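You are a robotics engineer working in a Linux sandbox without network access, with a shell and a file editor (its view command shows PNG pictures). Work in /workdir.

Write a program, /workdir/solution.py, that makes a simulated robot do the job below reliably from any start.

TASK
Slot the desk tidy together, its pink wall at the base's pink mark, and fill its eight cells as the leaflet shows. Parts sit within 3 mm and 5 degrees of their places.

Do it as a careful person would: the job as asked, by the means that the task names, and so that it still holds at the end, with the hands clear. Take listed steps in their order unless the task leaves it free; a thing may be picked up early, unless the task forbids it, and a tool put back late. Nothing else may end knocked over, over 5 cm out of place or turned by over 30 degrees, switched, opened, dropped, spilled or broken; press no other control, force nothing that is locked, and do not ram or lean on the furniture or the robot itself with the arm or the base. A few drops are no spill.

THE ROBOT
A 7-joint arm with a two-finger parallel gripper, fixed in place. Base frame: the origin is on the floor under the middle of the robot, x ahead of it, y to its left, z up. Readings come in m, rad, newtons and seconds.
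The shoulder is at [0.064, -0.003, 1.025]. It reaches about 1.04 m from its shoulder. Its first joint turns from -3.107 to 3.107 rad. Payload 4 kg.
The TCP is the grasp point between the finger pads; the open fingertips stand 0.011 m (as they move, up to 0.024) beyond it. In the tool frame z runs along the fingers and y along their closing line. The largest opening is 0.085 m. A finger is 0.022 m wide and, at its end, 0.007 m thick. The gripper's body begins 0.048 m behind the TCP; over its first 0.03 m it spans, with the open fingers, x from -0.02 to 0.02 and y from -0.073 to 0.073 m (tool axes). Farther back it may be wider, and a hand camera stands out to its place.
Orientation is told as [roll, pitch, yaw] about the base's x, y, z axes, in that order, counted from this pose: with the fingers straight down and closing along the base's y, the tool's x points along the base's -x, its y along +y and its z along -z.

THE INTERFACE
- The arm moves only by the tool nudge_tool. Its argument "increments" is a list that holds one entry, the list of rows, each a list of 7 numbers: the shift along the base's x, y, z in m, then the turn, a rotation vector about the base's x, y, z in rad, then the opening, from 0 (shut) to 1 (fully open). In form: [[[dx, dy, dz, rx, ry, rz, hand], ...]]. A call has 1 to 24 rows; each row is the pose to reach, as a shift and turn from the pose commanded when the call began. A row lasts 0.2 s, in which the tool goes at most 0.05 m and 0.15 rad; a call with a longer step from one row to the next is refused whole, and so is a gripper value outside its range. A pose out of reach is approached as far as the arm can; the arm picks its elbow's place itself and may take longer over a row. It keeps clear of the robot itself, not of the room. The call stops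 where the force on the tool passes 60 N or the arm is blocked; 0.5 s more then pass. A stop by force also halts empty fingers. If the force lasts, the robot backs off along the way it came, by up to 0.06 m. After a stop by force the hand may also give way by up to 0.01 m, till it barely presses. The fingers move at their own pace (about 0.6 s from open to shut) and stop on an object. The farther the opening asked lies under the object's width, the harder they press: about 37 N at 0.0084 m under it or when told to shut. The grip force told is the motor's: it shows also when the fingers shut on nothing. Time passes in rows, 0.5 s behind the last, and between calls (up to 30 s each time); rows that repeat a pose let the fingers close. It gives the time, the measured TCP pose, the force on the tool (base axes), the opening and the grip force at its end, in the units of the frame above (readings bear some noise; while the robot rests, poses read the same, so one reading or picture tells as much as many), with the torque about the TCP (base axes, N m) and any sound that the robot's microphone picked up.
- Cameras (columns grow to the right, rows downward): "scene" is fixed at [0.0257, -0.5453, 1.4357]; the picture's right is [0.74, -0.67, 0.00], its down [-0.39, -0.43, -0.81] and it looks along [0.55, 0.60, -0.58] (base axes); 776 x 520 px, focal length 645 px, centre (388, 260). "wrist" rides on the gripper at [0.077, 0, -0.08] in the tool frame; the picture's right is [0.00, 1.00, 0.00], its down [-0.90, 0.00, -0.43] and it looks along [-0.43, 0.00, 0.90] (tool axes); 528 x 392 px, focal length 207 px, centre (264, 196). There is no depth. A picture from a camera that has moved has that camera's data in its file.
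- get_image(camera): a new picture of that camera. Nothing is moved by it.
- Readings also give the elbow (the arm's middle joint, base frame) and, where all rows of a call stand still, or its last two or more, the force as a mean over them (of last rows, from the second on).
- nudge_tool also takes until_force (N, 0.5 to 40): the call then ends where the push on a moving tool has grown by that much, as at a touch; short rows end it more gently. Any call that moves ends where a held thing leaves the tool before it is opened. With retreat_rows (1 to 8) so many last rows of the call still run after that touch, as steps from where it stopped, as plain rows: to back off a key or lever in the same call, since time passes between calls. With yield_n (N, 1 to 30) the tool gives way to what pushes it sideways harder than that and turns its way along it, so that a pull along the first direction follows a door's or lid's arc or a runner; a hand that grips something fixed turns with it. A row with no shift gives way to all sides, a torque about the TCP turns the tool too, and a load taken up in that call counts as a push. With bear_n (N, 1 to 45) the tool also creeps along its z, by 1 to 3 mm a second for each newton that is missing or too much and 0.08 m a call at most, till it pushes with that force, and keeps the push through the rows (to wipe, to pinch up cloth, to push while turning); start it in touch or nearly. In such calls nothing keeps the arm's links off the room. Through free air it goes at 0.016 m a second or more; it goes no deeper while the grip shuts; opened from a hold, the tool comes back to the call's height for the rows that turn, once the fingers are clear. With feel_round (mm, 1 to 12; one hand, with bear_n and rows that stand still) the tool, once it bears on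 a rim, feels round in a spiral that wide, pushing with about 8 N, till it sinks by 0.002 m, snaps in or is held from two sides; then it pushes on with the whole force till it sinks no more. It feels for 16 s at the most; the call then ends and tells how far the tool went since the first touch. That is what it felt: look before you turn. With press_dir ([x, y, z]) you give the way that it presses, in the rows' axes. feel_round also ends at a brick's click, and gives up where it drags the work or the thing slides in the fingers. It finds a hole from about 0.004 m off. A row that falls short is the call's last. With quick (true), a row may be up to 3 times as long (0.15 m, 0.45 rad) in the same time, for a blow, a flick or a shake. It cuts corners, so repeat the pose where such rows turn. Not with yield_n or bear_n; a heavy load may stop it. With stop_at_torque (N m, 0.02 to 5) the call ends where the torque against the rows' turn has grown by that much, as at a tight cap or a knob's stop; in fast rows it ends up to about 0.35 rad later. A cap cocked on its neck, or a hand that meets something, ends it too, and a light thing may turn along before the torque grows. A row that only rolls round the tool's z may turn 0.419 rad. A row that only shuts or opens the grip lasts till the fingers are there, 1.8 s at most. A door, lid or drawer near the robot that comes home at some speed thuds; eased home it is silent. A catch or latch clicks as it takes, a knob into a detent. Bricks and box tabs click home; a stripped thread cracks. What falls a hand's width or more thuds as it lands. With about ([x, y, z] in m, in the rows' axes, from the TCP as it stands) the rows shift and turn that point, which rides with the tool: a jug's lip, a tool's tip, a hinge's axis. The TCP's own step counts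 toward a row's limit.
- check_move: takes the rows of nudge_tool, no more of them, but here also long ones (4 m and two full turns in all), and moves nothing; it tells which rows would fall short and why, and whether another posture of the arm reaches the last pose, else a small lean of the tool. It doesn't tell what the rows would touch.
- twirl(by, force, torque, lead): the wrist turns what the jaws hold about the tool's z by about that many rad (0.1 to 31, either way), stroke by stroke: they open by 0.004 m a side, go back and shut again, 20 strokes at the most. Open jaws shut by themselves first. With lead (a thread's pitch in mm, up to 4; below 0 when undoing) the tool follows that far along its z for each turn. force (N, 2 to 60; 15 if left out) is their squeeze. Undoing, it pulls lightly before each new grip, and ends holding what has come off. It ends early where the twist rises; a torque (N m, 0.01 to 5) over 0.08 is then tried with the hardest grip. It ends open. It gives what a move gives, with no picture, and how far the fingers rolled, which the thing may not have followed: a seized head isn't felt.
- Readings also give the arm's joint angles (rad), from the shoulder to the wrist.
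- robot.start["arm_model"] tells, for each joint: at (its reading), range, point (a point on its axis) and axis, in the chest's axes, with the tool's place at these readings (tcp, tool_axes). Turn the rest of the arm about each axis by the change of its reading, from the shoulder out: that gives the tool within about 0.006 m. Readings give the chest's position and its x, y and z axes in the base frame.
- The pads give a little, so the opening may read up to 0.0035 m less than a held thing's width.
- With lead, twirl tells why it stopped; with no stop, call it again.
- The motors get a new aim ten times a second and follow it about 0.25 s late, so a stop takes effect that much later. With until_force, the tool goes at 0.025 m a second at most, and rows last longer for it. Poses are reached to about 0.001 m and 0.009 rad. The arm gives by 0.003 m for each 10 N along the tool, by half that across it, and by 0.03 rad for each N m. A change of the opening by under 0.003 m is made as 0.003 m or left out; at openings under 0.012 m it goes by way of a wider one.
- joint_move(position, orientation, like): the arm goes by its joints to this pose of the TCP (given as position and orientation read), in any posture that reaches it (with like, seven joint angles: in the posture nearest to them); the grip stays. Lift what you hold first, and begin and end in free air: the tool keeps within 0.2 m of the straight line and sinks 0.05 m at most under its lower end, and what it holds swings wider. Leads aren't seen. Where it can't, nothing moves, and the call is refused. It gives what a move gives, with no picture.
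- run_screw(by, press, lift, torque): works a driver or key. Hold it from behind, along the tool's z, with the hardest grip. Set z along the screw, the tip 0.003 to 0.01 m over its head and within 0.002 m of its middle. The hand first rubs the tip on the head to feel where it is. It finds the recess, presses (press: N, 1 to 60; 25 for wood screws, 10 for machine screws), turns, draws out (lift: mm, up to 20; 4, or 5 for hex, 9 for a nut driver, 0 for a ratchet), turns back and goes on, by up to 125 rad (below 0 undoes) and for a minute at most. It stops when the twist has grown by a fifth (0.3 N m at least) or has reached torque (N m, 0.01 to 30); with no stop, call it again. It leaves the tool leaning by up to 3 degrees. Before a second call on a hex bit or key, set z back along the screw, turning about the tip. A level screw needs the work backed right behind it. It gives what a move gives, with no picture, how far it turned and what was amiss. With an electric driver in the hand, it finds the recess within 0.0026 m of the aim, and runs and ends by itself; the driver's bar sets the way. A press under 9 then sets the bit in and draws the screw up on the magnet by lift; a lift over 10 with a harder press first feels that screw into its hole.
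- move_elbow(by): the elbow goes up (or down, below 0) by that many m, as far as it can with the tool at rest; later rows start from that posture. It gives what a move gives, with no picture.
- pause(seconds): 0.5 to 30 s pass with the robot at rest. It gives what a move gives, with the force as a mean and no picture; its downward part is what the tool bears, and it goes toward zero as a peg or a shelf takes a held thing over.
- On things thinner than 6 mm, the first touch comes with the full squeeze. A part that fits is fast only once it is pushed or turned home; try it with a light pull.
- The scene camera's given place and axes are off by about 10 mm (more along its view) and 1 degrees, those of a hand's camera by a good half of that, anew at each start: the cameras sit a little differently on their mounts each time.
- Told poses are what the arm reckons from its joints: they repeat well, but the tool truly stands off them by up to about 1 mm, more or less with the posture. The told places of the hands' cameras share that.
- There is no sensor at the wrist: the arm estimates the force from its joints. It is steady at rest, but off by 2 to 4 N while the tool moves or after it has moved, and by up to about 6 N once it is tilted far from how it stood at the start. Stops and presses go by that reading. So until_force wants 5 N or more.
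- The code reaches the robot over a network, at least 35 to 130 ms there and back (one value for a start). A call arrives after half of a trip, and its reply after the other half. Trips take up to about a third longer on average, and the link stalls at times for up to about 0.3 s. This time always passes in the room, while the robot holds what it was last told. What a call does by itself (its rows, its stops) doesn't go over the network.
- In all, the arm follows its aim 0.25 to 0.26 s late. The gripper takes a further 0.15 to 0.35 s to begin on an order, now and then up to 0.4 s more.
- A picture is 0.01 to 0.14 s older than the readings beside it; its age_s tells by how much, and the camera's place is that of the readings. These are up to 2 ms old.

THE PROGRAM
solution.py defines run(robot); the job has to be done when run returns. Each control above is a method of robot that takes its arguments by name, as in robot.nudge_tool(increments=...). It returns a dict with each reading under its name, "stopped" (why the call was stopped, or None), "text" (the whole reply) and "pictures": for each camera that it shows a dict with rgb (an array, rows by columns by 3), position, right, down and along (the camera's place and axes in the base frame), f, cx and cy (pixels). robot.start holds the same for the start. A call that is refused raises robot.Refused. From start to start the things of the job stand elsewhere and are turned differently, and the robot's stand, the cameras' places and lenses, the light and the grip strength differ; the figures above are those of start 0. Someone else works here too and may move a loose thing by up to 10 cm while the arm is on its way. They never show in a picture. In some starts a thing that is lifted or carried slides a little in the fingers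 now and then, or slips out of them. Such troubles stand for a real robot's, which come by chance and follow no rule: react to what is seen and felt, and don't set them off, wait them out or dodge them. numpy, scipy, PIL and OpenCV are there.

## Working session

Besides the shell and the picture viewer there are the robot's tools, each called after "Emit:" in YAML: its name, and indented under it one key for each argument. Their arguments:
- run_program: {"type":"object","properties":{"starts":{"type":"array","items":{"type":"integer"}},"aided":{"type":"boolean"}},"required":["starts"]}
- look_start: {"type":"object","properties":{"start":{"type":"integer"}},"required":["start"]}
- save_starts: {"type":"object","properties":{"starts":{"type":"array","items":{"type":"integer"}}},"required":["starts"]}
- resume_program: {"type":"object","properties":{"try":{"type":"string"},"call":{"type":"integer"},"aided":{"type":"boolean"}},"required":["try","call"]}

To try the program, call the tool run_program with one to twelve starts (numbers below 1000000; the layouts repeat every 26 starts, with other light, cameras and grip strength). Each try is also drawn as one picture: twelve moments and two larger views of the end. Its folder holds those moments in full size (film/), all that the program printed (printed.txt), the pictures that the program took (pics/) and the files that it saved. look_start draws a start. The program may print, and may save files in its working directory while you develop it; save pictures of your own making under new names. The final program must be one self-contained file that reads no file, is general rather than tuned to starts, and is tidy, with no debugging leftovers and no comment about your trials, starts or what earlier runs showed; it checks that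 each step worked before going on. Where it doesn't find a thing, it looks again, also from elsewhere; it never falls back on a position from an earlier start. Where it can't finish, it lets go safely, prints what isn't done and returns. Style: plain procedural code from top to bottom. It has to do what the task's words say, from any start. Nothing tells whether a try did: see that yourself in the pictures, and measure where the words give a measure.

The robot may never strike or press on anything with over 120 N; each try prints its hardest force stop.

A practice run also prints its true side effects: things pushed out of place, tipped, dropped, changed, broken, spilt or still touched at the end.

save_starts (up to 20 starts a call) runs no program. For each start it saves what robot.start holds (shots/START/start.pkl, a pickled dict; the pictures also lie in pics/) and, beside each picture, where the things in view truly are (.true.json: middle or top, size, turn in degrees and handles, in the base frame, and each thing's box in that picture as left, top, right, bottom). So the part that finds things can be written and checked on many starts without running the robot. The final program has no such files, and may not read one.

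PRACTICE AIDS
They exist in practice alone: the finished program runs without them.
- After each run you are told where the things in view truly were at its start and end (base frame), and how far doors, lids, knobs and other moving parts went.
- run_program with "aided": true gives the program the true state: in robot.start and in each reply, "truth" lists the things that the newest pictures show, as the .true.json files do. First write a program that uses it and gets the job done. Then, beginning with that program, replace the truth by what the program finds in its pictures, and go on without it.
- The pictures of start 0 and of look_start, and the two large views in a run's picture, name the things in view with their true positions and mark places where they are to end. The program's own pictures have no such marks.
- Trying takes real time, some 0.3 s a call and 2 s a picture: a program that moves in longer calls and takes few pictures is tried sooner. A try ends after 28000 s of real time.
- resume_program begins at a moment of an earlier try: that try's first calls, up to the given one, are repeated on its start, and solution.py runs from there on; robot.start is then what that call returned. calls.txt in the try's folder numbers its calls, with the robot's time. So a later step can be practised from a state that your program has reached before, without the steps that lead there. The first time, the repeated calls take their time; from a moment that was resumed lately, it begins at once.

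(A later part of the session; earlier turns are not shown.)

Emit:
run_program:
  starts: [500,501,502,503,504,505,506,507,508,509,510,511]

```text
start 500: the program ran to its end; ended at 723 s after 406 calls; force stops 0; side effects: none; picture: runs/039_start500/film.png
truly, at the start (base frame, m): long pink wall middle [0.56, 0.445, 0.77], turned -90.0 degrees; long yellow wall middle [0.61, 0.445, 0.776], turned -90.0 degrees; long teal wall middle [0.66, 0.445, 0.782], turned -90.0 degrees; white cross wall middle [0.61, -0.025, 0.779], turned -90.0 degrees; white cross wall middle [0.61, -0.075, 0.779], turned -90.0 degrees; white cross wall middle [0.61, -0.125, 0.779], turned -90.0 degrees; white cross wall middle [0.61, -0.175, 0.779], turned -90.0 degrees; white cross wall middle [0.61, -0.225, 0.779], turned -90.0 degrees; green glue bottle middle [0.343, 0.056, 0.797], turned -64.0 degrees; orange crayon box middle [0.295, 0.338, 0.758], turned -103.0 degrees; purple glitter tube middle [0.517, 0.479, 0.796], turned 43.0 degrees; blue chalk box middle [0.4, -0.301, 0.787], turned -84.0 degrees; red poster paint pot middle [0.344, -0.096, 0.776], turned -33.0 degrees; black clip box middle [0.469, -0.106, 0.782], turned -175.0 degrees; yellow poster paint pot middle [0.384, 0.415, 0.782], turned 66.0 degrees; teal glue stick middle [0.51, 0.398, 0.787], turned 97.0 degrees
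truly, at the end (base frame, m): long pink wall middle [0.485, 0.159, 0.776], turned -90.0 degrees; long yellow wall middle [0.533, 0.16, 0.782], turned -90.0 degrees; long teal wall middle [0.581, 0.16, 0.788], turned -90.0 degrees; white cross wall middle [0.533, 0.16, 0.794], turned -90.0 degrees; white cross wall middle [0.533, 0.256, 0.794], turned -90.0 degrees; white cross wall middle [0.534, 0.064, 0.794], turned -90.0 degrees; white cross wall middle [0.533, 0.208, 0.794], turned -90.0 degrees; white cross wall middle [0.534, 0.112, 0.794], turned -90.0 degrees; green glue bottle middle [0.557, 0.232, 0.818], turned -68.0 degrees; orange crayon box middle [0.557, 0.184, 0.811], turned 90.0 degrees; purple glitter tube middle [0.558, 0.135, 0.811], turned 52.0 degrees; blue chalk box middle [0.558, 0.089, 0.808], turned 90.0 degrees; red poster paint pot middle [0.509, 0.232, 0.797], turned 114.0 degrees; black clip box middle [0.51, 0.184, 0.797], turned 180.0 degrees; yellow poster paint pot middle [0.509, 0.136, 0.797], turned 81.0 degrees; teal glue stick middle [0.51, 0.087, 0.802], turned 93.0 degrees
The desk tidy is put together and filled.

start 501: the program ran to its end; ended at 771 s after 430 calls; force stops 0; side effects: none; picture: runs/039_start501/film.png
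truly, at the start (base frame, m): long pink wall middle [0.66, 0.395, 0.77], turned -90.0 degrees; long yellow wall middle [0.71, 0.395, 0.776], turned -90.0 degrees; long teal wall middle [0.76, 0.395, 0.782], turned -90.0 degrees; white cross wall middle [0.71, -0.075, 0.779], turned -90.0 degrees; white cross wall middle [0.71, -0.125, 0.779], turned -90.0 degrees; white cross wall middle [0.71, -0.175, 0.779], turned -90.0 degrees; white cross wall middle [0.71, -0.225, 0.779], turned -90.0 degrees; white cross wall middle [0.71, -0.275, 0.779], turned -90.0 degrees; green glue bottle middle [0.44, -0.141, 0.797], turned -69.0 degrees; orange crayon box middle [0.534, 0.403, 0.796], turned -122.0 degrees; purple glitter tube middle [0.545, 0.335, 0.796], turned -3.0 degrees; blue chalk box middle [0.635, -0.384, 0.758], turned -73.0 degrees; red poster paint pot middle [0.421, -0.043, 0.758], turned -97.0 degrees; black clip box middle [0.613, -0.049, 0.782], turned -30.0 degrees; yellow poster paint pot middle [0.484, 0.32, 0.782], turned -31.0 degrees; teal glue stick middle [0.477, 0.472, 0.787], turned 17.0 degrees
truly, at the end (base frame, m): long pink wall middle [0.585, 0.11, 0.776], turned -90.0 degrees; long yellow wall middle [0.633, 0.11, 0.782], turned -90.0 degrees; long teal wall middle [0.681, 0.11, 0.788], turned -90.0 degrees; white cross wall middle [0.632, 0.11, 0.794], turned -90.0 degrees; white cross wall middle [0.632, 0.206, 0.794], turned -90.0 degrees; white cross wall middle [0.633, 0.015, 0.794], turned -90.0 degrees; white cross wall middle [0.632, 0.158, 0.794], turned -90.0 degrees; white cross wall middle [0.633, 0.062, 0.794], turned -90.0 degrees; green glue bottle middle [0.656, 0.182, 0.818], turned -35.0 degrees; orange crayon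 box middle [0.656, 0.135, 0.811], turned -89.0 degrees; purple glitter tube middle [0.657, 0.087, 0.811], turned 19.0 degrees; blue chalk box middle [0.657, 0.039, 0.808], turned 0.0 degrees; red poster paint pot middle [0.607, 0.182, 0.797], turned 21.0 degrees; black clip box middle [0.61, 0.134, 0.797], turned 0.0 degrees; yellow poster paint pot middle [0.609, 0.086, 0.797], turned -21.0 degrees; teal glue stick middle [0.61, 0.039, 0.802], turned 9.0 degrees
The desk tidy is put together and filled.

start 502: the program ran to its end; ended at 734 s after 402 calls; force stops 0; side effects: none; picture: runs/039_start502/film.png
truly, at the start (base frame, m): long pink wall middle [0.66, 0.445, 0.77], turned -90.0 degrees; long yellow wall middle [0.71, 0.445, 0.776], turned -90.0 degrees; long teal wall middle [0.76, 0.445, 0.782], turned -90.0 degrees; white cross wall middle [0.71, -0.025, 0.779], turned -90.0 degrees; white cross wall middle [0.71, -0.075, 0.779], turned -90.0 degrees; white cross wall middle [0.71, -0.125, 0.779], turned -90.0 degrees; white cross wall middle [0.71, -0.175, 0.779], turned -90.0 degrees; white cross wall middle [0.71, -0.225, 0.779], turned -90.0 degrees; green glue bottle middle [0.612, -0.124, 0.803], turned -113.0 degrees; orange crayon box middle [0.584, 0.416, 0.796], turned -136.0 degrees; purple glitter tube middle [0.488, 0.444, 0.796], turned 114.0 degrees; blue chalk box middle [0.591, -0.32, 0.787], turned -5.0 degrees; red poster paint pot middle [0.416, 0.082, 0.758], turned 86.0 degrees; black clip box middle [0.461, -0.025, 0.78], turned -141.0 degrees; yellow poster paint pot middle [0.597, 0.343, 0.782], turned 68.0 degrees; teal glue stick middle [0.445, 0.543, 0.781], turned -133.0 degrees
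truly, at the end (base frame, m): long pink wall middle [0.584, 0.16, 0.776], turned -90.0 degrees; long yellow wall middle [0.632, 0.16, 0.782], turned -90.0 degrees; long teal wall middle [0.68, 0.16, 0.788], turned -90.0 degrees; white cross wall middle [0.632, 0.16, 0.794], turned -90.0 degrees; white cross wall middle [0.632, 0.256, 0.794], turned -90.0 degrees; white cross wall middle [0.632, 0.064, 0.794], turned -90.0 degrees; white cross wall middle [0.632, 0.208, 0.794], turned -90.0 degrees; white cross wall middle [0.632, 0.112, 0.794], turned -90.0 degrees; green glue bottle middle [0.656, 0.232, 0.818], turned -91.0 degrees; orange crayon box middle [0.656, 0.185, 0.811], turned -91.0 degrees; purple glitter tube middle [0.656, 0.137, 0.811], turned 119.0 degrees; blue chalk box middle [0.656, 0.089, 0.808], turned 90.0 degrees; red poster paint pot middle [0.609, 0.232, 0.797], turned 179.0 degrees; black clip box middle [0.61, 0.185, 0.797], turned 180.0 degrees; yellow poster paint pot middle [0.608, 0.136, 0.797], turned 87.0 degrees; teal glue stick middle [0.608, 0.089, 0.802], turned -150.0 degrees
The desk tidy is put together and filled.

start 503: the program ran to its end; ended at 720 s after 405 calls; force stops 0; side effects: none; picture: runs/039_start503/film.png
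truly, at the start (base frame, m): long pink wall middle [0.66, 0.445, 0.77], turned -90.0 degrees; long yellow wall middle [0.71, 0.445, 0.776], turned -90.0 degrees; long teal wall middle [0.76, 0.445, 0.782], turned -90.0 degrees; white cross wall middle [0.71, -0.025, 0.779], turned -90.0 degrees; white cross wall middle [0.71, -0.075, 0.779], turned -90.0 degrees; white cross wall middle [0.71, -0.125, 0.779], turned -90.0 degrees; white cross wall middle [0.71, -0.175, 0.779], turned -90.0 degrees; white cross wall middle [0.71, -0.225, 0.779], turned -90.0 degrees; green glue bottle middle [0.49, -0.049, 0.803], turned 105.0 degrees; orange crayon box middle [0.419, 0.541, 0.758], turned 58.0 degrees; purple glitter tube middle [0.548, 0.379, 0.796], turned 8.0 degrees; blue chalk box middle [0.513, -0.208, 0.793], turned 115.0 degrees; red poster paint pot middle [0.478, -0.113, 0.782], turned -178.0 degrees; black clip box middle [0.577, -0.164, 0.782], turned 59.0 degrees; yellow poster paint pot middle [0.612, 0.372, 0.782], turned 116.0 degrees; teal glue stick middle [0.415, 0.352, 0.756], turned 89.0 degrees
truly, at the end (base frame, m): long pink wall middle [0.583, 0.16, 0.776], turned -90.0 degrees; long yellow wall middle [0.631, 0.16, 0.782], turned -90.0 degrees; long teal wall middle [0.679, 0.16, 0.788], turned -90.0 degrees; white cross wall middle [0.631, 0.16, 0.794], turned -90.0 degrees; white cross wall middle [0.631, 0.256, 0.794], turned -90.0 degrees; white cross wall middle [0.631, 0.064, 0.794], turned -90.0 degrees; white cross wall middle [0.631, 0.208, 0.794], turned -90.0 degrees; white cross wall middle [0.631, 0.112, 0.794], turned -90.0 degrees; green glue bottle middle [0.654, 0.232, 0.818], turned 103.0 degrees; orange crayon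 box middle [0.655, 0.184, 0.811], turned 1.0 degrees; purple glitter tube middle [0.655, 0.136, 0.811], turned 25.0 degrees; blue chalk box middle [0.657, 0.088, 0.808], turned -90.0 degrees; red poster paint pot middle [0.607, 0.232, 0.797], turned -35.0 degrees; black clip box middle [0.608, 0.184, 0.797], turned 90.0 degrees; yellow poster paint pot middle [0.607, 0.136, 0.797], turned 131.0 degrees; teal glue stick middle [0.608, 0.088, 0.802], turned -48.0 degrees
The desk tidy is put together and filled.

start 504: the program ran to its end; ended at 653 s after 387 calls; force stops 0; side effects: none; picture: runs/039_start504/film.png
truly, at the start (base frame, m): long pink wall middle [0.66, 0.345, 0.77], turned -90.0 degrees; long yellow wall middle [0.71, 0.345, 0.776], turned -90.0 degrees; long teal wall middle [0.76, 0.345, 0.782], turned -90.0 degrees; white cross wall middle [0.71, -0.125, 0.779], turned -90.0 degrees; white cross wall middle [0.71, -0.175, 0.779], turned -90.0 degrees; white cross wall middle [0.71, -0.225, 0.779], turned -90.0 degrees; white cross wall middle [0.71, -0.275, 0.779], turned -90.0 degrees; white cross wall middle [0.71, -0.325, 0.779], turned -90.0 degrees; green glue bottle middle [0.585, -0.197, 0.803], turned 178.0 degrees; orange crayon box middle [0.498, 0.424, 0.796], turned -153.0 degrees; purple glitter tube middle [0.482, 0.339, 0.796], turned -78.0 degrees; blue chalk box middle [0.614, -0.309, 0.793], turned -164.0 degrees; red poster paint pot middle [0.599, -0.104, 0.782], turned 77.0 degrees; black clip box middle [0.466, -0.183, 0.781], turned -138.0 degrees; yellow poster paint pot middle [0.621, 0.238, 0.782], turned -4.0 degrees; teal glue stick middle [0.426, 0.245, 0.781], turned 176.0 degrees
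truly, at the end (base frame, m): long pink wall middle [0.583, 0.06, 0.776], turned -90.0 degrees; long yellow wall middle [0.631, 0.06, 0.782], turned -90.0 degrees; long teal wall middle [0.679, 0.06, 0.788], turned 90.0 degrees; white cross wall middle [0.631, 0.06, 0.794], turned -90.0 degrees; white cross wall middle [0.631, 0.156, 0.794], turned -90.0 degrees; white cross wall middle [0.631, -0.036, 0.794], turned -90.0 degrees; white cross wall middle [0.631, 0.108, 0.794], turned -90.0 degrees; white cross wall middle [0.631, 0.012, 0.794], turned -90.0 degrees; green glue bottle middle [0.654, 0.132, 0.818], turned -149.0 degrees; orange crayon box middle [0.655, 0.085, 0.811], turned -90.0 degrees; purple glitter tube middle [0.655, 0.037, 0.811], turned -63.0 degrees; blue chalk box middle [0.655, -0.012, 0.808], turned -180.0 degrees; red poster paint pot middle [0.607, 0.132, 0.797], turned 46.0 degrees; black clip box middle [0.608, 0.084, 0.797], turned -90.0 degrees; yellow poster paint pot middle [0.608, 0.035, 0.797], turned 27.0 degrees; teal glue stick middle [0.607, -0.011, 0.802], turned 180.0 degrees
The desk tidy is put together and filled.

start 505: the program ran to its end; ended at 813 s after 470 calls; force stops 0; side effects: none; picture: runs/039_start505/film.png
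truly, at the start (base frame, m): long pink wall middle [0.56, 0.395, 0.77], turned -90.0 degrees; long yellow wall middle [0.61, 0.395, 0.776], turned -90.0 degrees; long teal wall middle [0.66, 0.395, 0.782], turned -90.0 degrees; white cross wall middle [0.61, -0.075, 0.779], turned -90.0 degrees; white cross wall middle [0.61, -0.125, 0.779], turned -90.0 degrees; white cross wall middle [0.61, -0.175, 0.779], turned -90.0 degrees; white cross wall middle [0.61, -0.225, 0.779], turned -90.0 degrees; white cross wall middle [0.61, -0.275, 0.779], turned -90.0 degrees; green glue bottle middle [0.498, -0.081, 0.803], turned -31.0 degrees; orange crayon box middle [0.445, 0.407, 0.796], turned -74.0 degrees; purple glitter tube middle [0.344, 0.388, 0.79], turned 180.0 degrees; blue chalk box middle [0.549, -0.375, 0.787], turned -22.0 degrees; red poster paint pot middle [0.381, -0.188, 0.782], turned 131.0 degrees; black clip box middle [0.399, -0.087, 0.782], turned 75.0 degrees; yellow poster paint pot middle [0.464, 0.274, 0.782], turned -115.0 degrees; teal glue stick middle [0.351, 0.267, 0.781], turned -104.0 degrees
truly, at the end (base frame, m): long pink wall middle [0.484, 0.11, 0.776], turned -90.0 degrees; long yellow wall middle [0.532, 0.11, 0.782], turned -90.0 degrees; long teal wall middle [0.58, 0.11, 0.788], turned -90.0 degrees; white cross wall middle [0.532, 0.11, 0.794], turned -90.0 degrees; white cross wall middle [0.532, 0.206, 0.794], turned -90.0 degrees; white cross wall middle [0.532, 0.014, 0.794], turned -90.0 degrees; white cross wall middle [0.532, 0.158, 0.794], turned -90.0 degrees; white cross wall middle [0.532, 0.062, 0.794], turned -90.0 degrees; green glue bottle middle [0.555, 0.181, 0.818], turned 2.0 degrees; orange crayon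 box middle [0.556, 0.135, 0.811], turned 0.0 degrees; purple glitter tube middle [0.556, 0.086, 0.811], turned -175.0 degrees; blue chalk box middle [0.556, 0.038, 0.808], turned 90.0 degrees; red poster paint pot middle [0.508, 0.182, 0.797], turned -71.0 degrees; black clip box middle [0.509, 0.134, 0.797], turned 90.0 degrees; yellow poster paint pot middle [0.508, 0.086, 0.797], turned -65.0 degrees; teal glue stick middle [0.508, 0.038, 0.802], turned -102.0 degrees
Setback: the cross wall 5 slipped out of the fingers.
Setback: the green bottle slipped out of the fingers.
Setback: the blue box slipped out of the fingers.
The desk tidy is put together and filled.

start 506: the program ran to its end; ended at 801 s after 450 calls; force stops 0; side effects: none; picture: runs/039_start506/film.png
truly, at the start (base frame, m): long pink wall middle [0.61, 0.345, 0.77], turned -90.0 degrees; long yellow wall middle [0.66, 0.345, 0.776], turned -90.0 degrees; long teal wall middle [0.71, 0.345, 0.782], turned -90.0 degrees; white cross wall middle [0.66, -0.125, 0.779], turned -90.0 degrees; white cross wall middle [0.66, -0.175, 0.779], turned -90.0 degrees; white cross wall middle [0.66, -0.225, 0.779], turned -90.0 degrees; white cross wall middle [0.66, -0.275, 0.779], turned -90.0 degrees; white cross wall middle [0.66, -0.325, 0.779], turned -90.0 degrees; green glue bottle middle [0.391, -0.096, 0.797], turned -25.0 degrees; orange crayon box middle [0.355, 0.258, 0.758], turned -103.0 degrees; purple glitter tube middle [0.427, 0.356, 0.796], turned -95.0 degrees; blue chalk box middle [0.357, -0.319, 0.758], turned -169.0 degrees; red poster paint pot middle [0.442, -0.023, 0.782], turned -87.0 degrees; black clip box middle [0.433, -0.18, 0.782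], turned 170.0 degrees; yellow poster paint pot middle [0.534, 0.293, 0.782], turned 21.0 degrees; teal glue stick middle [0.477, 0.219, 0.787], turned -166.0 degrees
truly, at the end (base frame, m): long pink wall middle [0.535, 0.06, 0.776], turned -90.0 degrees; long yellow wall middle [0.583, 0.06, 0.782], turned -90.0 degrees; long teal wall middle [0.631, 0.06, 0.788], turned -90.0 degrees; white cross wall middle [0.583, 0.06, 0.794], turned -90.0 degrees; white cross wall middle [0.582, 0.156, 0.794], turned -90.0 degrees; white cross wall middle [0.583, -0.036, 0.794], turned -90.0 degrees; white cross wall middle [0.583, 0.108, 0.794], turned -90.0 degrees; white cross wall middle [0.583, 0.012, 0.794], turned -90.0 degrees; green glue bottle middle [0.607, 0.132, 0.818], turned 7.0 degrees; orange crayon box middle [0.606, 0.084, 0.811], turned 90.0 degrees; purple glitter tube middle [0.607, 0.036, 0.811], turned -86.0 degrees; blue chalk box middle [0.607, -0.012, 0.808], turned 90.0 degrees; red poster paint pot middle [0.559, 0.132, 0.797], turned 49.0 degrees; black clip box middle [0.56, 0.083, 0.797], turned -180.0 degrees; yellow poster paint pot middle [0.559, 0.036, 0.797], turned 38.0 degrees; teal glue stick middle [0.56, -0.012, 0.802], turned 127.0 degrees
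Setback: the blue box is not where it was.
The desk tidy is put together and filled.

start 507: the program ran to its end; ended at 788 s after 440 calls; force stops 0; side effects: none; picture: runs/039_start507/film.png
truly, at the start (base frame, m): long pink wall middle [0.61, 0.395, 0.77], turned -90.0 degrees; long yellow wall middle [0.66, 0.395, 0.776], turned -90.0 degrees; long teal wall middle [0.71, 0.395, 0.782], turned -90.0 degrees; white cross wall middle [0.66, -0.075, 0.779], turned -90.0 degrees; white cross wall middle [0.66, -0.125, 0.779], turned -90.0 degrees; white cross wall middle [0.66, -0.175, 0.779], turned -90.0 degrees; white cross wall middle [0.66, -0.225, 0.779], turned -90.0 degrees; white cross wall middle [0.66, -0.275, 0.779], turned -90.0 degrees; green glue bottle middle [0.529, -0.206, 0.803], turned 36.0 degrees; orange crayon box middle [0.484, 0.313, 0.796], turned 85.0 degrees; purple glitter tube middle [0.369, 0.402, 0.758], turned 88.0 degrees; blue chalk box middle [0.439, -0.243, 0.793], turned 32.0 degrees; red poster paint pot middle [0.562, -0.075, 0.782], turned 117.0 degrees; black clip box middle [0.439, -0.093, 0.782], turned 171.0 degrees; yellow poster paint pot middle [0.553, 0.269, 0.782], turned -54.0 degrees; teal glue stick middle [0.371, 0.307, 0.781], turned 15.0 degrees
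truly, at the end (base frame, m): long pink wall middle [0.535, 0.11, 0.776], turned -90.0 degrees; long yellow wall middle [0.583, 0.11, 0.782], turned -90.0 degrees; long teal wall middle [0.631, 0.11, 0.788], turned -90.0 degrees; white cross wall middle [0.583, 0.11, 0.794], turned -90.0 degrees; white cross wall middle [0.583, 0.206, 0.794], turned -90.0 degrees; white cross wall middle [0.583, 0.014, 0.795], turned -90.0 degrees; white cross wall middle [0.583, 0.158, 0.794], turned -90.0 degrees; white cross wall middle [0.583, 0.062, 0.794], turned -90.0 degrees; green glue bottle middle [0.607, 0.182, 0.818], turned 72.0 degrees; orange crayon box middle [0.607, 0.134, 0.811], turned 180.0 degrees; purple glitter tube middle [0.607, 0.086, 0.811], turned -20.0 degrees; blue chalk box middle [0.607, 0.039, 0.808], turned -180.0 degrees; red poster paint pot middle [0.559, 0.182, 0.797], turned -143.0 degrees; black clip box middle [0.559, 0.134, 0.797], turned -180.0 degrees; yellow poster paint pot middle [0.559, 0.086, 0.797], turned -35.0 degrees; teal glue stick middle [0.559, 0.038, 0.802], turned 9.0 degrees
Setback: the red pot slipped out of the fingers.
The desk tidy is put together and filled.

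start 508: the program ran to its end; ended at 700 s after 405 calls; force stops 0; side effects: none; picture: runs/039_start508/film.png
truly, at the start (base frame, m): long pink wall middle [0.61, 0.345, 0.77], turned -90.0 degrees; long yellow wall middle [0.66, 0.345, 0.776], turned -90.0 degrees; long teal wall middle [0.71, 0.345, 0.782], turned -90.0 degrees; white cross wall middle [0.66, -0.125, 0.779], turned -90.0 degrees; white cross wall middle [0.66, -0.175, 0.779], turned -90.0 degrees; white cross wall middle [0.66, -0.225, 0.779], turned -90.0 degrees; white cross wall middle [0.66, -0.275, 0.779], turned -90.0 degrees; white cross wall middle [0.66, -0.325, 0.779], turned -90.0 degrees; green glue bottle middle [0.4, -0.288, 0.797], turned 180.0 degrees; orange crayon box middle [0.364, 0.26, 0.758], turned -32.0 degrees; purple glitter tube middle [0.441, 0.314, 0.796], turned -20.0 degrees; blue chalk box middle [0.441, -0.355, 0.793], turned 41.0 degrees; red poster paint pot middle [0.395, -0.211, 0.776], turned 19.0 degrees; black clip box middle [0.561, -0.156, 0.782], turned -79.0 degrees; yellow poster paint pot middle [0.489, 0.42, 0.782], turned -81.0 degrees; teal glue stick middle [0.525, 0.279, 0.787], turned 44.0 degrees
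truly, at the end (base frame, m): long pink wall middle [0.533, 0.062, 0.776], turned -90.0 degrees; long yellow wall middle [0.581, 0.062, 0.782], turned -90.0 degrees; long teal wall middle [0.629, 0.062, 0.788], turned -90.0 degrees; white cross wall middle [0.582, 0.062, 0.794], turned -90.0 degrees; white cross wall middle [0.581, 0.157, 0.794], turned -90.0 degrees; white cross wall middle [0.582, -0.034, 0.794], turned -90.0 degrees; white cross wall middle [0.582, 0.11, 0.794], turned -90.0 degrees; white cross wall middle [0.582, 0.014, 0.794], turned -90.0 degrees; green glue bottle middle [0.605, 0.133, 0.818], turned -134.0 degrees; orange crayon box middle [0.607, 0.086, 0.811], turned 90.0 degrees; purple glitter tube middle [0.605, 0.038, 0.811], turned -5.0 degrees; blue chalk box middle [0.605, -0.01, 0.808], turned 0.0 degrees; red poster paint pot middle [0.558, 0.134, 0.797], turned 174.0 degrees; black clip box middle [0.559, 0.086, 0.797], turned -90.0 degrees; yellow poster paint pot middle [0.559, 0.038, 0.797], turned -74.0 degrees; teal glue stick middle [0.558, -0.01, 0.802], turned 50.0 degrees
The desk tidy is put together and filled.

start 509: the program ran to its end; ended at 738 s after 404 calls; force stops 0; side effects: none; picture: runs/039_start509/film.png
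truly, at the start (base frame, m): long pink wall middle [0.61, 0.445, 0.77], turned -90.0 degrees; long yellow wall middle [0.66, 0.445, 0.776], turned -90.0 degrees; long teal wall middle [0.71, 0.445, 0.782], turned -90.0 degrees; white cross wall middle [0.66, -0.025, 0.779], turned -90.0 degrees; white cross wall middle [0.66, -0.075, 0.779], turned -90.0 degrees; white cross wall middle [0.66, -0.125, 0.779], turned -90.0 degrees; white cross wall middle [0.66, -0.175, 0.779], turned -90.0 degrees; white cross wall middle [0.66, -0.225, 0.779], turned -90.0 degrees; green glue bottle middle [0.335, 0.041, 0.758], turned -91.0 degrees; orange crayon box middle [0.561, 0.464, 0.796], turned 155.0 degrees; purple glitter tube middle [0.433, 0.505, 0.796], turned -36.0 degrees; blue chalk box middle [0.448, -0.234, 0.793], turned -76.0 degrees; red poster paint pot middle [0.433, -0.158, 0.782], turned 26.0 degrees; black clip box middle [0.454, -0.019, 0.782], turned 43.0 degrees; yellow poster paint pot middle [0.451, 0.389, 0.782], turned -170.0 degrees; teal glue stick middle [0.534, 0.34, 0.787], turned 134.0 degrees
truly, at the end (base frame, m): long pink wall middle [0.536, 0.159, 0.776], turned -89.0 degrees; long yellow wall middle [0.584, 0.16, 0.782], turned -89.0 degrees; long teal wall middle [0.632, 0.16, 0.788], turned -89.0 degrees; white cross wall middle [0.584, 0.16, 0.794], turned -89.0 degrees; white cross wall middle [0.583, 0.256, 0.794], turned -89.0 degrees; white cross wall middle [0.585, 0.064, 0.794], turned -89.0 degrees; white cross wall middle [0.584, 0.208, 0.794], turned -89.0 degrees; white cross wall middle [0.585, 0.112, 0.794], turned -90.0 degrees; green glue bottle middle [0.608, 0.232, 0.818], turned 89.0 degrees; orange crayon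 box middle [0.608, 0.184, 0.811], turned -179.0 degrees; purple glitter tube middle [0.609, 0.135, 0.811], turned -35.0 degrees; blue chalk box middle [0.609, 0.089, 0.808], turned 91.0 degrees; red poster paint pot middle [0.56, 0.231, 0.797], turned -178.0 degrees; black clip box middle [0.561, 0.183, 0.797], turned 91.0 degrees; yellow poster paint pot middle [0.56, 0.136, 0.797], turned -164.0 degrees; teal glue stick middle [0.562, 0.087, 0.802], turned 142.0 degrees
The desk tidy is put together and filled.

start 510: the program ran to its end; ended at 1165 s after 649 calls; force stops 0; side effects: none; picture: runs/039_start510/film.png
truly, at the start (base frame, m): long pink wall middle [0.61, 0.395, 0.77], turned -90.0 degrees; long yellow wall middle [0.66, 0.395, 0.776], turned -90.0 degrees; long teal wall middle [0.71, 0.395, 0.782], turned -90.0 degrees; white cross wall middle [0.66, -0.075, 0.779], turned -90.0 degrees; white cross wall middle [0.66, -0.125, 0.779], turned -90.0 degrees; white cross wall middle [0.66, -0.175, 0.779], turned -90.0 degrees; white cross wall middle [0.66, -0.225, 0.779], turned -90.0 degrees; white cross wall middle [0.66, -0.275, 0.779], turned -90.0 degrees; green glue bottle middle [0.436, 0.001, 0.803], turned -21.0 degrees; orange crayon box middle [0.378, 0.395, 0.79], turned 81.0 degrees; purple glitter tube middle [0.486, 0.423, 0.796], turned 92.0 degrees; blue chalk box middle [0.438, -0.277, 0.793], turned -108.0 degrees; red poster paint pot middle [0.456, -0.164, 0.782], turned 32.0 degrees; black clip box middle [0.4, -0.087, 0.779], turned -15.0 degrees; yellow poster paint pot middle [0.506, 0.316, 0.782], turned 27.0 degrees; teal glue stick middle [0.373, 0.291, 0.781], turned 5.0 degrees
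truly, at the end (base frame, m): long pink wall middle [0.533, 0.11, 0.776], turned -90.0 degrees; long yellow wall middle [0.581, 0.11, 0.782], turned -90.0 degrees; long teal wall middle [0.629, 0.111, 0.788], turned -90.0 degrees; white cross wall middle [0.581, 0.11, 0.794], turned -90.0 degrees; white cross wall middle [0.581, 0.206, 0.794], turned -90.0 degrees; white cross wall middle [0.582, 0.014, 0.794], turned -90.0 degrees; white cross wall middle [0.581, 0.158, 0.794], turned -90.0 degrees; white cross wall middle [0.582, 0.062, 0.794], turned -90.0 degrees; green glue bottle middle [0.605, 0.182, 0.818], turned -8.0 degrees; orange crayon box middle [0.605, 0.135, 0.811], turned 91.0 degrees; purple glitter tube middle [0.606, 0.087, 0.811], turned 103.0 degrees; blue chalk box middle [0.606, 0.039, 0.808], turned 0.0 degrees; red poster paint pot middle [0.558, 0.181, 0.797], turned 11.0 degrees; black clip box middle [0.56, 0.134, 0.797], turned 0.0 degrees; yellow poster paint pot middle [0.557, 0.087, 0.797], turned 38.0 degrees; teal glue stick middle [0.559, 0.038, 0.802], turned -72.0 degrees
Setback: the cross wall 1 slipped out of the fingers.
Setback: the cross wall 1 has shifted in the fingers.
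Setback: the cross wall 3 slipped out of the fingers.
Setback: the fingers did not get hold of the cross wall 3.
Setback: the fingers did not get hold of the cross wall 3.
Setback: the fingers did not get hold of the cross wall 3.
Setback: the yellow pot slipped out of the fingers.
The desk tidy is put together and filled.

start 511: the program ran to its end; ended at 636 s after 375 calls; force stops 0; side effects: none; picture: runs/039_start511/film.png
truly, at the start (base frame, m): long pink wall middle [0.61, 0.445, 0.77], turned -90.0 degrees; long yellow wall middle [0.66, 0.445, 0.776], turned -90.0 degrees; long teal wall middle [0.71, 0.445, 0.782], turned -90.0 degrees; white cross wall middle [0.66, -0.025, 0.779], turned -90.0 degrees; white cross wall middle [0.66, -0.075, 0.779], turned -90.0 degrees; white cross wall middle [0.66, -0.125, 0.779], turned -90.0 degrees; white cross wall middle [0.66, -0.175, 0.779], turned -90.0 degrees; white cross wall middle [0.66, -0.225, 0.779], turned -90.0 degrees; green glue bottle middle [0.397, -0.155, 0.797], turned 34.0 degrees; orange crayon box middle [0.432, 0.448, 0.796], turned -35.0 degrees; purple glitter tube middle [0.478, 0.36, 0.796], turned 139.0 degrees; blue chalk box middle [0.647, -0.286, 0.79], turned -47.0 degrees; red poster paint pot middle [0.526, -0.019, 0.782], turned 44.0 degrees; black clip box middle [0.564, -0.185, 0.782], turned -169.0 degrees; yellow poster paint pot middle [0.444, 0.514, 0.782], turned 84.0 degrees; teal glue stick middle [0.532, 0.417, 0.787], turned 3.0 degrees
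truly, at the end (base frame, m): long pink wall middle [0.534, 0.16, 0.776], turned -90.0 degrees; long yellow wall middle [0.582, 0.16, 0.782], turned -90.0 degrees; long teal wall middle [0.63, 0.16, 0.788], turned -90.0 degrees; white cross wall middle [0.582, 0.16, 0.794], turned -90.0 degrees; white cross wall middle [0.581, 0.256, 0.794], turned -90.0 degrees; white cross wall middle [0.582, 0.064, 0.794], turned -90.0 degrees; white cross wall middle [0.581, 0.208, 0.794], turned -90.0 degrees; white cross wall middle [0.582, 0.113, 0.794], turned -90.0 degrees; green glue bottle middle [0.606, 0.232, 0.818], turned 68.0 degrees; orange crayon box middle [0.606, 0.185, 0.811], turned 0.0 degrees; purple glitter tube middle [0.605, 0.137, 0.811], turned 155.0 degrees; blue chalk box middle [0.606, 0.087, 0.808], turned 90.0 degrees; red poster paint pot middle [0.558, 0.231, 0.797], turned 9.0 degrees; black clip box middle [0.559, 0.185, 0.797], turned 180.0 degrees; yellow poster paint pot middle [0.558, 0.136, 0.797], turned 77.0 degrees; teal glue stick middle [0.558, 0.088, 0.802], turned 1.0 degrees
The desk tidy is put together and filled.
```

```bash
cd /workdir; ls runs/039_start510 | grep -v '^w' ; cat runs/039_start510/printed.txt | cut -c1-200; python st.py 039 | cut -c1-200 | head -80
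```

```text
calls.txt
film
film.png
log.txt
pics
printed.txt
rec.pkl
solution.py
Setback: the cross wall 1 slipped out of the fingers.
Setback: the cross wall 1 has shifted in the fingers.
Setback: the cross wall 3 slipped out of the fingers.
Setback: the fingers did not get hold of the cross wall 3.
Setback: the fingers did not get hold of the cross wall 3.
Setback: the fingers did not get hold of the cross wall 3.
Setback: the yellow pot slipped out of the fingers.
The desk tidy is put together and filled.
## runs/039_start500
orange box |  228 pick orange box at [344.4 326.2 758.2] grip [-9.8 0. 82.6] lean 75 spin 167 open 0.056 ('carry', [539.0, -103.0, 763.0], 90) handtilt 1
orange box |  244 pick orange box at [ 539. -102.7 763.3] grip [ 8.3 0. 85.8] lean 55 spin 60 open 0.056 ('carry', [402.0, -202.0, 745.0], 0) handtilt 35
black box |  319 loose black box 0.33 [-6.2 0.1 0.1 -0. -0. -1. ]
black box |  321 loose black box 0.74 [ 6.2 -0.2 -0. 0. -0. 0.2]
   end  406 refind [-0.1 -0.1 0. 0.1]
## runs/039_start501
blue box |  267 pick blue box at [ 623. -339.1 758.5] grip [-10.2 0. 47. ] lean 90 spin -74 open 0.056 ('carry', [570.0, -155.0, 764.0], 90) handtilt 0
blue box |  280 pick blue box at [ 570. -155. 764.2] grip [ 7.2 0. 68.3] lean 45 spin 90 open 0.056 ('carry', [542.0, -146.0, 746.0], 0) handtilt 45
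red pot |  334 pick red pot at [458.4 -45.8 758.5] grip [ 9.8 0. 44.2] lean 105 spin -4 open 0.056 ('carry', [570.0, -210.0, 764.0], 90) handtilt 15
red pot |  347 pick red pot at [ 570. -210. 764.2] grip [ 8.3 0. 52.6] lean 55 spin -90 open 0.056 ('carry', [542.0, -202.0, 746.0], 0) handtilt 35
teal stick |  411 insert -2.6
   end  430 refind [ 0.3 0. 0. -0. ]
## runs/039_start502
red pot |  304 pick red pot at [453. 81.3 757.5] grip [ 9.8 0. 44.2] lean 105 spin -1 open 0.056 ('carry', [588.0, -59.0, 764.0], 90) handtilt 15
red pot |  317 pick red pot at [588. -58.8 763.9] grip [ 8.3 0. 52.6] lean 55 spin 60 open 0.056 ('carry', [542.0, -62.0, 746.0], 0) handtilt 35
   end  402 refind [ 0.1 0.3 0. -0.1]
## runs/039_start503
orange box |  228 pick orange box at [458.9 510.8 757.3] grip [ 8.3 0. 70.8] lean 55 spin -37 open 0.056 ('carry', [514.0, 498.0, 746.0], 0) handtilt 35
teal stick |  358 pick teal stick at [457.5 351. 756.4] grip [11.9 0. 61.6] lean 55 spin -1 open 0.053 ('carry', [514.0, 358.0, 746.0], 0) handtilt 35
   end  405 refind [-0.4 -0.1 -0. 0. ]
## runs/039_start504
black box |  299 NOT IN 46.3
black box |  305 NOT IN 46.0
black box |  307 held 0.44 [ 9.5 0.1 1.4 0. -9.2 0.1]
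   end  387 refind [-0.2 -0. 0. -0. ]
## runs/039_start505
cross wall 5 |  194 SETBACK the cross wall 5 slipped out of the fingers
cross wall 5 |  207 search cross wall 5 [0.19, 0.15, 0.13, 0.13, 0.01, 0.0, 0.0, 0.0]
cross wall 5 |  207 hunt cross wall 5 [0.78, 0.78, 0.78, 0.78]
cross wall 5 |  207 located cross wall 5 [ 587.3 -142. 765.5]
cross wall 5 |  207 pick green bottle at [498.3 -80.8 744.5] grip [ 0. 0. 76.2] lean 0 spin -9 open 0.056 ('carry', [402.0, 498.0, 746.0], 0) handtilt 0
cross wall 5 |  221 pick cross wall 5 at [ 587.9 -175.5 765.5] grip [-46.2 0. 55.4] lean 14 spin 15 open 0.033 ('carry', [486.0, -230.0, 746.0], 0) handtil
cross wall 5 |  230 grip False 0.0128 19.8
green bottle |  270 SETBACK the green bottle slipped out of the fingers
green bottle |  283 search green bottle [0.46, 0.03, 0.02, 0.02, 0.01, 0.01, 0.01, 0.01]
green bottle |  283 located green bottle [402.2 496.6 802.3]
blue box |  348 SETBACK the blue box slipped out of the fingers
blue box |  361 search blue box [0.6, 0.55, 0.5, 0.3, 0.06, 0.05, 0.04, 0.04]
blue box |  361 located blue box [ 549.8 -264.3 792.3]
   end  470 refind [-0.1 0.4 -0. -0. ]
## runs/039_start506
orange box |  228 pick orange box at [401.7 247.3 758.1] grip [10.2 0. 65. ] lean 90 spin -13 open 0.056 ('carry', [542.0, -336.0, 763.0], 90) handtilt 0
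orange box |  242 pick orange box at [ 542. -336. 763.5] grip [ 8.3 0. 70.8] lean 55 spin -90 open 0.056 ('carry', [542.0, -314.0, 745.0], 0) handtilt 35
blue box |  294 pick blue box at [ 402.6 -305.5 758.4] grip [10.2 0. 61.1] lean 90 spin 14 open 0.056 ('carry', [527.0, -262.0, 763.0], 90) handtilt 0
blue box |  307 pick blue box at [ 526.7 -262.5 763.5] grip [ 8.3 0. 66.9] lean 55 spin 30 open 0.056 ('carry', [514.0, -286.0, 745.0], 0) handtilt 35
blue box |  312 loose blue box 0.0 [-0.2 0. 0. 0. -0. 0. ]
blue box |  312 SETBACK the blue box is not where it was
blue box |  325 search blue box [0.7, 0.43, 0.18, 0.15, 0.14, 0.11, 0.09, 0.04]
blue box |  325 located blue box [ 555.1 -277.3 762.8]
blue box |  325 pick blue box at [ 596. -254.1 762.8] grip [ 8.3 0. 66.9] lean 55 spin 30 open 0.056 ('carry', [514.0, -286.0, 745.0], 0) handtilt 35
black box |  362 loose black box 0.53 [-7.1 0.3 -1. 0.4 5.7 -0.2]
red pot |  388 held 0.24 [ 0.1 0.1 0. 0. -0. 0. ]
teal stick |  447 misfit black box 0.66 [ 1.8 -0.7 -0.5 0.4 0.5 -0.1]
   end  450 refind [-0.1 -0.1 0. -0.1]
## runs/039_start507
teal wall |  80 held 0.45 [ 0. 0. -3.7 0. -1. 0. ]
purpleube |  247 pick purple tube at [420.7 399.8 757. ] grip [ 8.3 0. 70.8] lean 55 spin -3 open 0.056 ('carry', [458.0, 386.0, 745.0], 0) handtilt 35
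red pot |  328 SETBACK the red pot slipped out of the fingers
red pot |  341 search red pot [0.21, 0.18, 0.06, 0.06, 0.04, 0.04, 0.03, 0.03]
red pot |  341 hunt red pot [0.7, 0.7, 0.7, 0.68]
red pot |  341 located red pot [568.1 -30.8 772.4]
red pot |  341 pick red pot at [575.2 -64.5 762.1] grip [10.2 0. 36. ] lean 90 spin -79 open 0.056 ('carry', [542.0, -210.0, 763.0], 90) handtilt 19
red pot |  355 pick red pot at [ 542. -210. 763.1] grip [ 8.3 0. 52.6] lean 55 spin -90 open 0.056 ('carry', [514.0, -202.0, 745.0], 0) handtilt 35
   end  440 refind [-0.3 -0.2 0. -0.1]
## runs/039_start508
orange box |  228 pick orange box at [403. 229.6 758.3] grip [-10.2 0. 65. ] lean 90 spin 141 open 0.056 ('carry', [471.0, -311.0, 764.0], 90) handtilt 0
orange box |  243 pick orange box at [ 470.7 -311. 764.1] grip [ 7.2 0. 72.2] lean 45 spin -150 open 0.056 ('carry', [542.0, -286.0, 746.0], 0) handtilt 
black box |  324 held 0.54 [-1. 0.2 -3. 0.1 0.2 0.1]
   end  405 refind [ 0.1 0. 0. -0. ]
## runs/039_start509
green bottle |  209 pick green bottle at [392.4 39.8 759. ] grip [ 9.8 0. 52.6] lean 105 spin 0 open 0.056 ('carry', [542.0, -175.0, 764.0], 90) handtilt 1
green bottle |  222 pick green bottle at [ 542. -175.5 763.9] grip [ 8.3 0. 61.1] lean 55 spin -90 open 0.056 ('carry', [542.0, -146.0, 746.0], 0) handtilt
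black box |  333 misfit black box 0.61 [ 1.7 -0.4 -1. -0.1 -0.2 0.3]
teal stick |  401 misfit black box 0.61 [ 1.7 -0.4 -1. -0.1 -0.2 0.3]
teal stick |  401 misfit black box 0.62 [ 1.7 -0.5 -0.7 0.4 -0.3 0.4]
   end  404 refind [-0.1 0.3 0. -0.1]
## runs/039_start510
cross wall 1 |  102 SETBACK the cross wall 1 slipped out of the fingers
cross wall 1 |  115 search cross wall 1 [0.23, 0.21, 0.2, 0.18, 0.18, 0.17, 0.08, 0.07]
```

View /workdir/runs/039_start510/film.png

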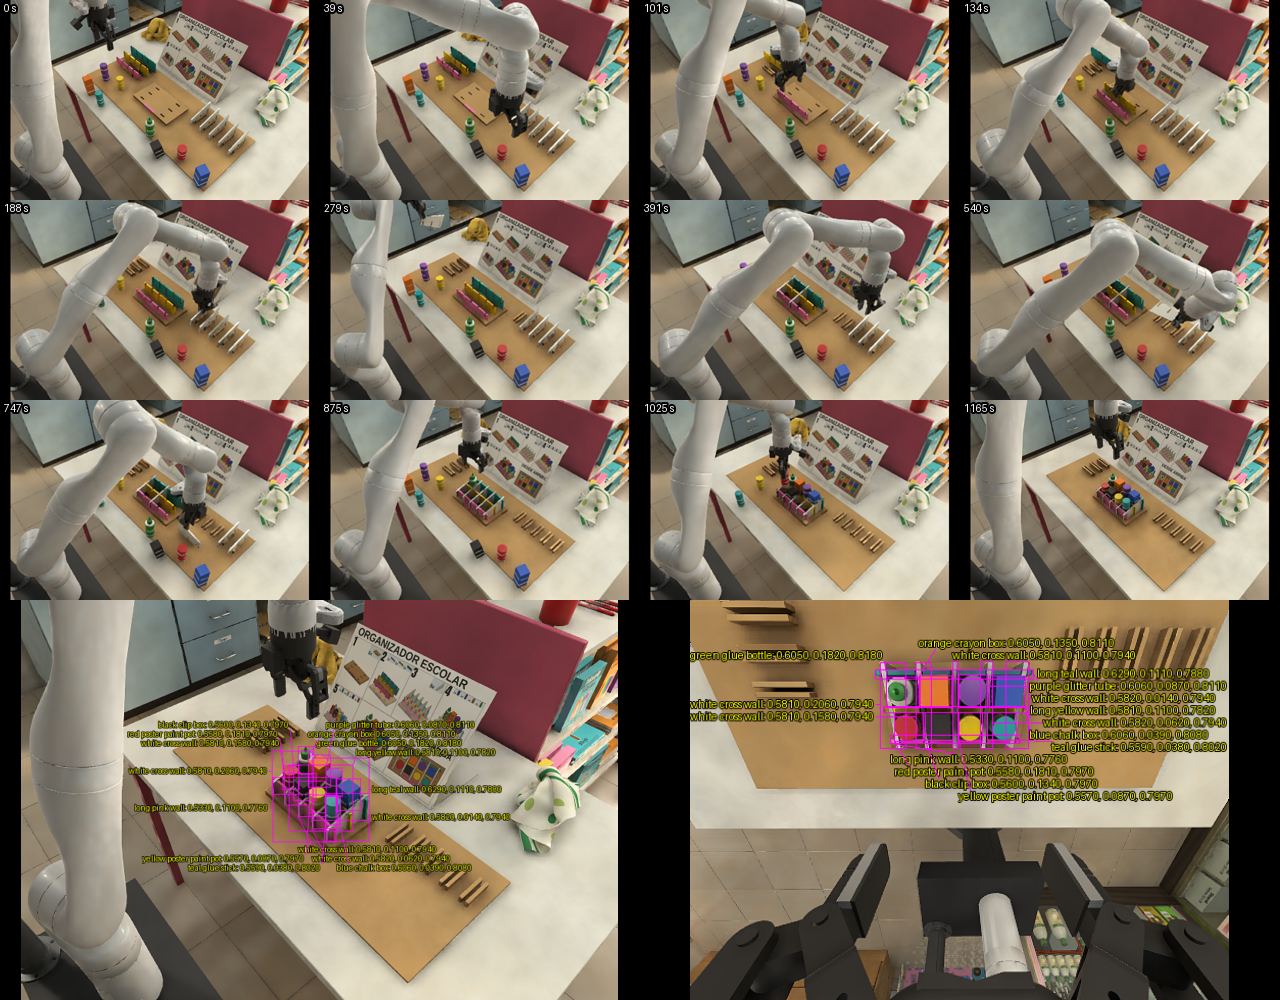

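```bash
cd /workdir && sed -n '/^ 28[0-9] == ADVANCE black/,/ADVANCE red/p' runs/039_start504/log.txt | cut -c1-200; echo; sed -n '/^ 29[0-9] == ADVANCE blue/,/ADVANCE black/p' runs/039_start506/log.txt | cut -c1-200
```

```text
 286 == ADVANCE black box t 483.6 cpu 42
 286  pick black box at [ 462.5 -177.7  740.1] grip [ 0.   0.  77.2] lean 0 spin -46 open 0.056 seat handtilt 5
 289   loose black box 0.56 [ 0.7  1.1  0.3  1.  -0.6 -0.7] 
 291   loose black box 0.55 [-2.1  0.1  1.1 -0.1  2.4  0.3] 
 292  drive True touch 9 miss [ 0.1 -0.1 -0. ] [0.2 0.1 0.2] F [ 0.7 -0.8  1.2] w 0.0563
 293  grip True 0.0357 32.2
 295   held 0.27 [-0.   0.   0.1  0.  -0.   0. ] 
 295   tidy 0.7 [-0.3 -0.2  0.   0.1]
 296   drive True touch 9 miss [ 0.2 -0.6  0.1] [ 0.1  0.1 -0.2] F [-3.3 -0.3 -1.8] w 0.0357
 297   held 0.4 [ 0.1 -0.   0.   0.  -0.   0. ] 
 297   tidy 0.78 [ 0.2  0.3 -0.  -0. ]
 298   drive True touch 9 miss [-0.7  0.4  0.1] [ 0.1  0.3 -0.2] F [-2.6 -0.4 -0.8] w 0.0357
 299    STOP stopped in row 6: the force on the tool changed by as much as was asked; the commanded pose now lies on the row's line, as far along as the tool got
 299   drive False touch 7 miss [ 0.7  0.5 49.3] [ 0.1  0.3 -0.2] F [-0.2 -0.5  0.7] w 0.0357
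 299  NOT IN 46.3
 301   held 0.28 [-0.   0.   0.1  0.  -0.   0. ] 
 301   tidy 0.72 [ 0.2 -0.1  0.   0.1]
 302   drive True touch 9 miss [-0.5 -0.3 -0.6] [-0.2 -0.2  0.3] F [-0.2  0.   1. ] w 0.0357
 303   held 0.36 [ 0.2  0.  -0.   0.  -0.   0. ] 
 303   tidy 0.73 [ 0.   0.3 -0.  -0. ]
 304   drive True touch 9 miss [ 0.  -0.6  0. ] [-0.2 -0.2  0.3] F [-0.3 -0.2  0.4] w 0.0357
 305    STOP stopped in row 7: the force on the tool changed by as much as was asked; the commanded pose now lies on the row's line, as far along as the tool got
 305   drive False touch 7 miss [ 0.8  0.2 49. ] [-0.4  0.3  0.4] F [-1.5 -1.7 -1.1] w 0.0357
 305  NOT IN 46.0
 307   held 0.44 [ 9.5  0.1  1.4  0.  -9.2  0.1] 
 307   tidy 0.76 [ 0.1 -0.2  0.  -0. ]
 308   drive True touch 9 miss [-0.4  0.1  0.3] [ 0.3 -0.3 -0.4] F [-0.5 -1.1 -0.4] w 0.0353
 309   held 0.5 [-0.   0.1  0.   0.  -0.   0. ] 
 309   tidy 0.75 [-0.1  0.1  0.   0. ]
 310   drive True touch 9 miss [0.1 0.  0.2] [ 0.2 -0.5 -0.3] F [-1.2 -0.7  0.7] w 0.0353
 311   drive True touch 7 miss [-0.5 -0.2  1. ] [-0.  -0.  -0.3] F [-2.   0.6  2.4] w 0.0353
 311  insert -2.0
 317  tidy 0.76 [-0. -0. -0.  0.]
 317  misfit black box 0.44 [-0.5 -0.1 -2.   0.   0.   0.3] 
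 317  inspect black box 0.6
 317  misfit black box 0.49 [ 1.3  0.1 -1.   0.1  0.9  0.3] 
 317 == ADVANCE red pot t 531.5 cpu 45

 294 == ADVANCE blue box t 513.7 cpu 39
 294  pick blue box at [ 402.6 -305.5  758.4] grip [10.2  0.  61.1] lean 90 spin 14 open 0.056 ('carry', [527.0, -262.0, 763.0], 90) handtilt 0
 297   loose blue box 0.74 [-1.6 -0.2  0.5  0.   0.   0. ] 
 299   loose blue box 0.77 [-0.9 -0.1 -0.  -0.  -0.  -0. ] 
 300  drive True touch 9 miss [ 0.3 -0.3  0.4] [ 0.1 -0.   0.2] F [-1.1 -1.3  2.2] w 0.0565
 301  grip True 0.036 30.6
 303  held 0.73 [ 0.7  0.3  0.2  0.2  0.2 -0. ] 
 306   STOP stopped in row 16: the force on the tool changed by as much as was asked; the commanded pose now lies on the row's line, as far along as the tool got
 306  drive False touch 7 miss [ 0.1 -0.6  6.9] [ 0.1 -0.2  0.3] F [-1.  -0.5  2.5] w 0.036
 307 == ADVANCE blue box t 541.8 cpu 42
 307  pick blue box at [ 526.7 -262.5  763.5] grip [ 8.3  0.  66.9] lean 55 spin 30 open 0.056 ('carry', [514.0, -286.0, 745.0], 0) handtilt 35
 310   loose blue box 0.71 [-0.3 -0.7 -0.5 -0.1  0.  -0. ] 
 312   loose blue box 0.0 [-0.2  0.   0.   0.  -0.   0. ] 
 312   SETBACK the blue box is not where it was
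 312 RECOVER
 315   tidy 0.62 [-0.1 -0.3  0.   0.1]
 315   tidy 0.62 [-0.5 13.2  0.   0.1]
 315   tidy 0.0 [ 0.  0.  0. -0.]
 315   tidy 0.1 [ 0.  0.  0. -0.]
 315   tidy 0.3 [ 0.  0.  0. -0.]
 315  refind [-0.1 -0.5  0.   0.1]
 315 == ADVANCE blue box t 556.7 cpu 43
 315  SURVEY blue box
 325   tidy 0.69 [ 0.8  1.6  0.  -0.1]
 325    search blue box [0.7, 0.43, 0.18, 0.15, 0.14, 0.11, 0.09, 0.04]
 325   located blue box [ 555.1 -277.3  762.8] 
 325  misfit blue box 91.47 [ 53.  267.9 -44.6 -23.   87.9  23. ] 
 325 == ADVANCE blue box t 574.0 cpu 45
 325  pick blue box at [ 596.  -254.1  762.8] grip [ 8.3  0.  66.9] lean 55 spin 30 open 0.056 ('carry', [514.0, -286.0, 745.0], 0) handtilt 35
 328   loose blue box 0.72 [ 0.8 -0.1 -0.7  0.1  0.   0. ] 
 330   loose blue box 0.77 [ 0.3 -0.2  0.2 -0.1 -0.   0. ] 
 331  drive True touch 9 miss [-0.1 -0.3 -0.1] [-0.1 -0.1 -0. ] F [ 0.3 -0.1  2.2] w 0.0562
 332  grip True 0.036 31.0
 335  held 0.72 [-0.2 -0.1 -0.2 -0.   0.  -0. ] 
 338   STOP stopped in row 15: the force on the tool changed by as much as was asked; the commanded pose now lies on the row's line, as far along as the tool got
 338  drive False touch 7 miss [-0.3  0.6  8.7] [-0.1 -0.3 -0.2] F [-0.8 -0.3  2.6] w 0.036
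 339 == ADVANCE blue box t 607.7 cpu 46
 339  pick blue box at [ 514.  -286.   745.5] grip [ 0.   0.  95.2] lean 0 spin 0 open 0.056 seat handtilt 0
 343   loose blue box 0.65 [-1.5 -0.7 -1.3 -0.   0.   0.2] 
 345   loose blue box 0.75 [-0.7  0.  -0.7  0.  -0.   0. ] 
 346  drive True touch 9 miss [ 0.2 -0.4  0.4] [0.1 0.1 0.2] F [-1.  -1.3  1.7] w 0.0562
 347  grip True 0.036 31.0
 349   held 0.75 [-0.4  0.1  0.2  0.   0.1  0. ] 
 349   tidy 0.66 [-0.6 -0.7  0.   0. ]
 350   drive True touch 9 miss [-0.1 -0.5 -0.2] [0.  0.2 0.1] F [-0.7 -0.8  1.5] w 0.036
 351   held 0.72 [ 0.   0.1  0.1  0.  -0.   0. ] 
 351   tidy 0.66 [ 0.  -0.1  0.  -0. ]
 352   drive True touch 9 miss [ 0.4 -0.5 -0.2] [0.2 0.3 0.1] F [-1.  -0.8  1. ] w 0.036
 353   drive True touch 7 miss [ 0.4 -0.4  1.1] [-0.2 -0.1  0.1] F [-1.6 -0.4  4.5] w 0.036
 353  insert -1.9
 359  tidy 0.72 [ 0.3  0.2  0.  -0. ]
 359  misfit blue box 0.41 [ 0.5  0.  -1.9 -0.2  0.1 -0. ] 
 359  inspect blue box 0.68
 359  misfit blue box 0.34 [ 0.9 -0.1 -0.5 -0.3 -0.3 -0.2] 
 359 == ADVANCE black box t 644.1 cpu 47
```

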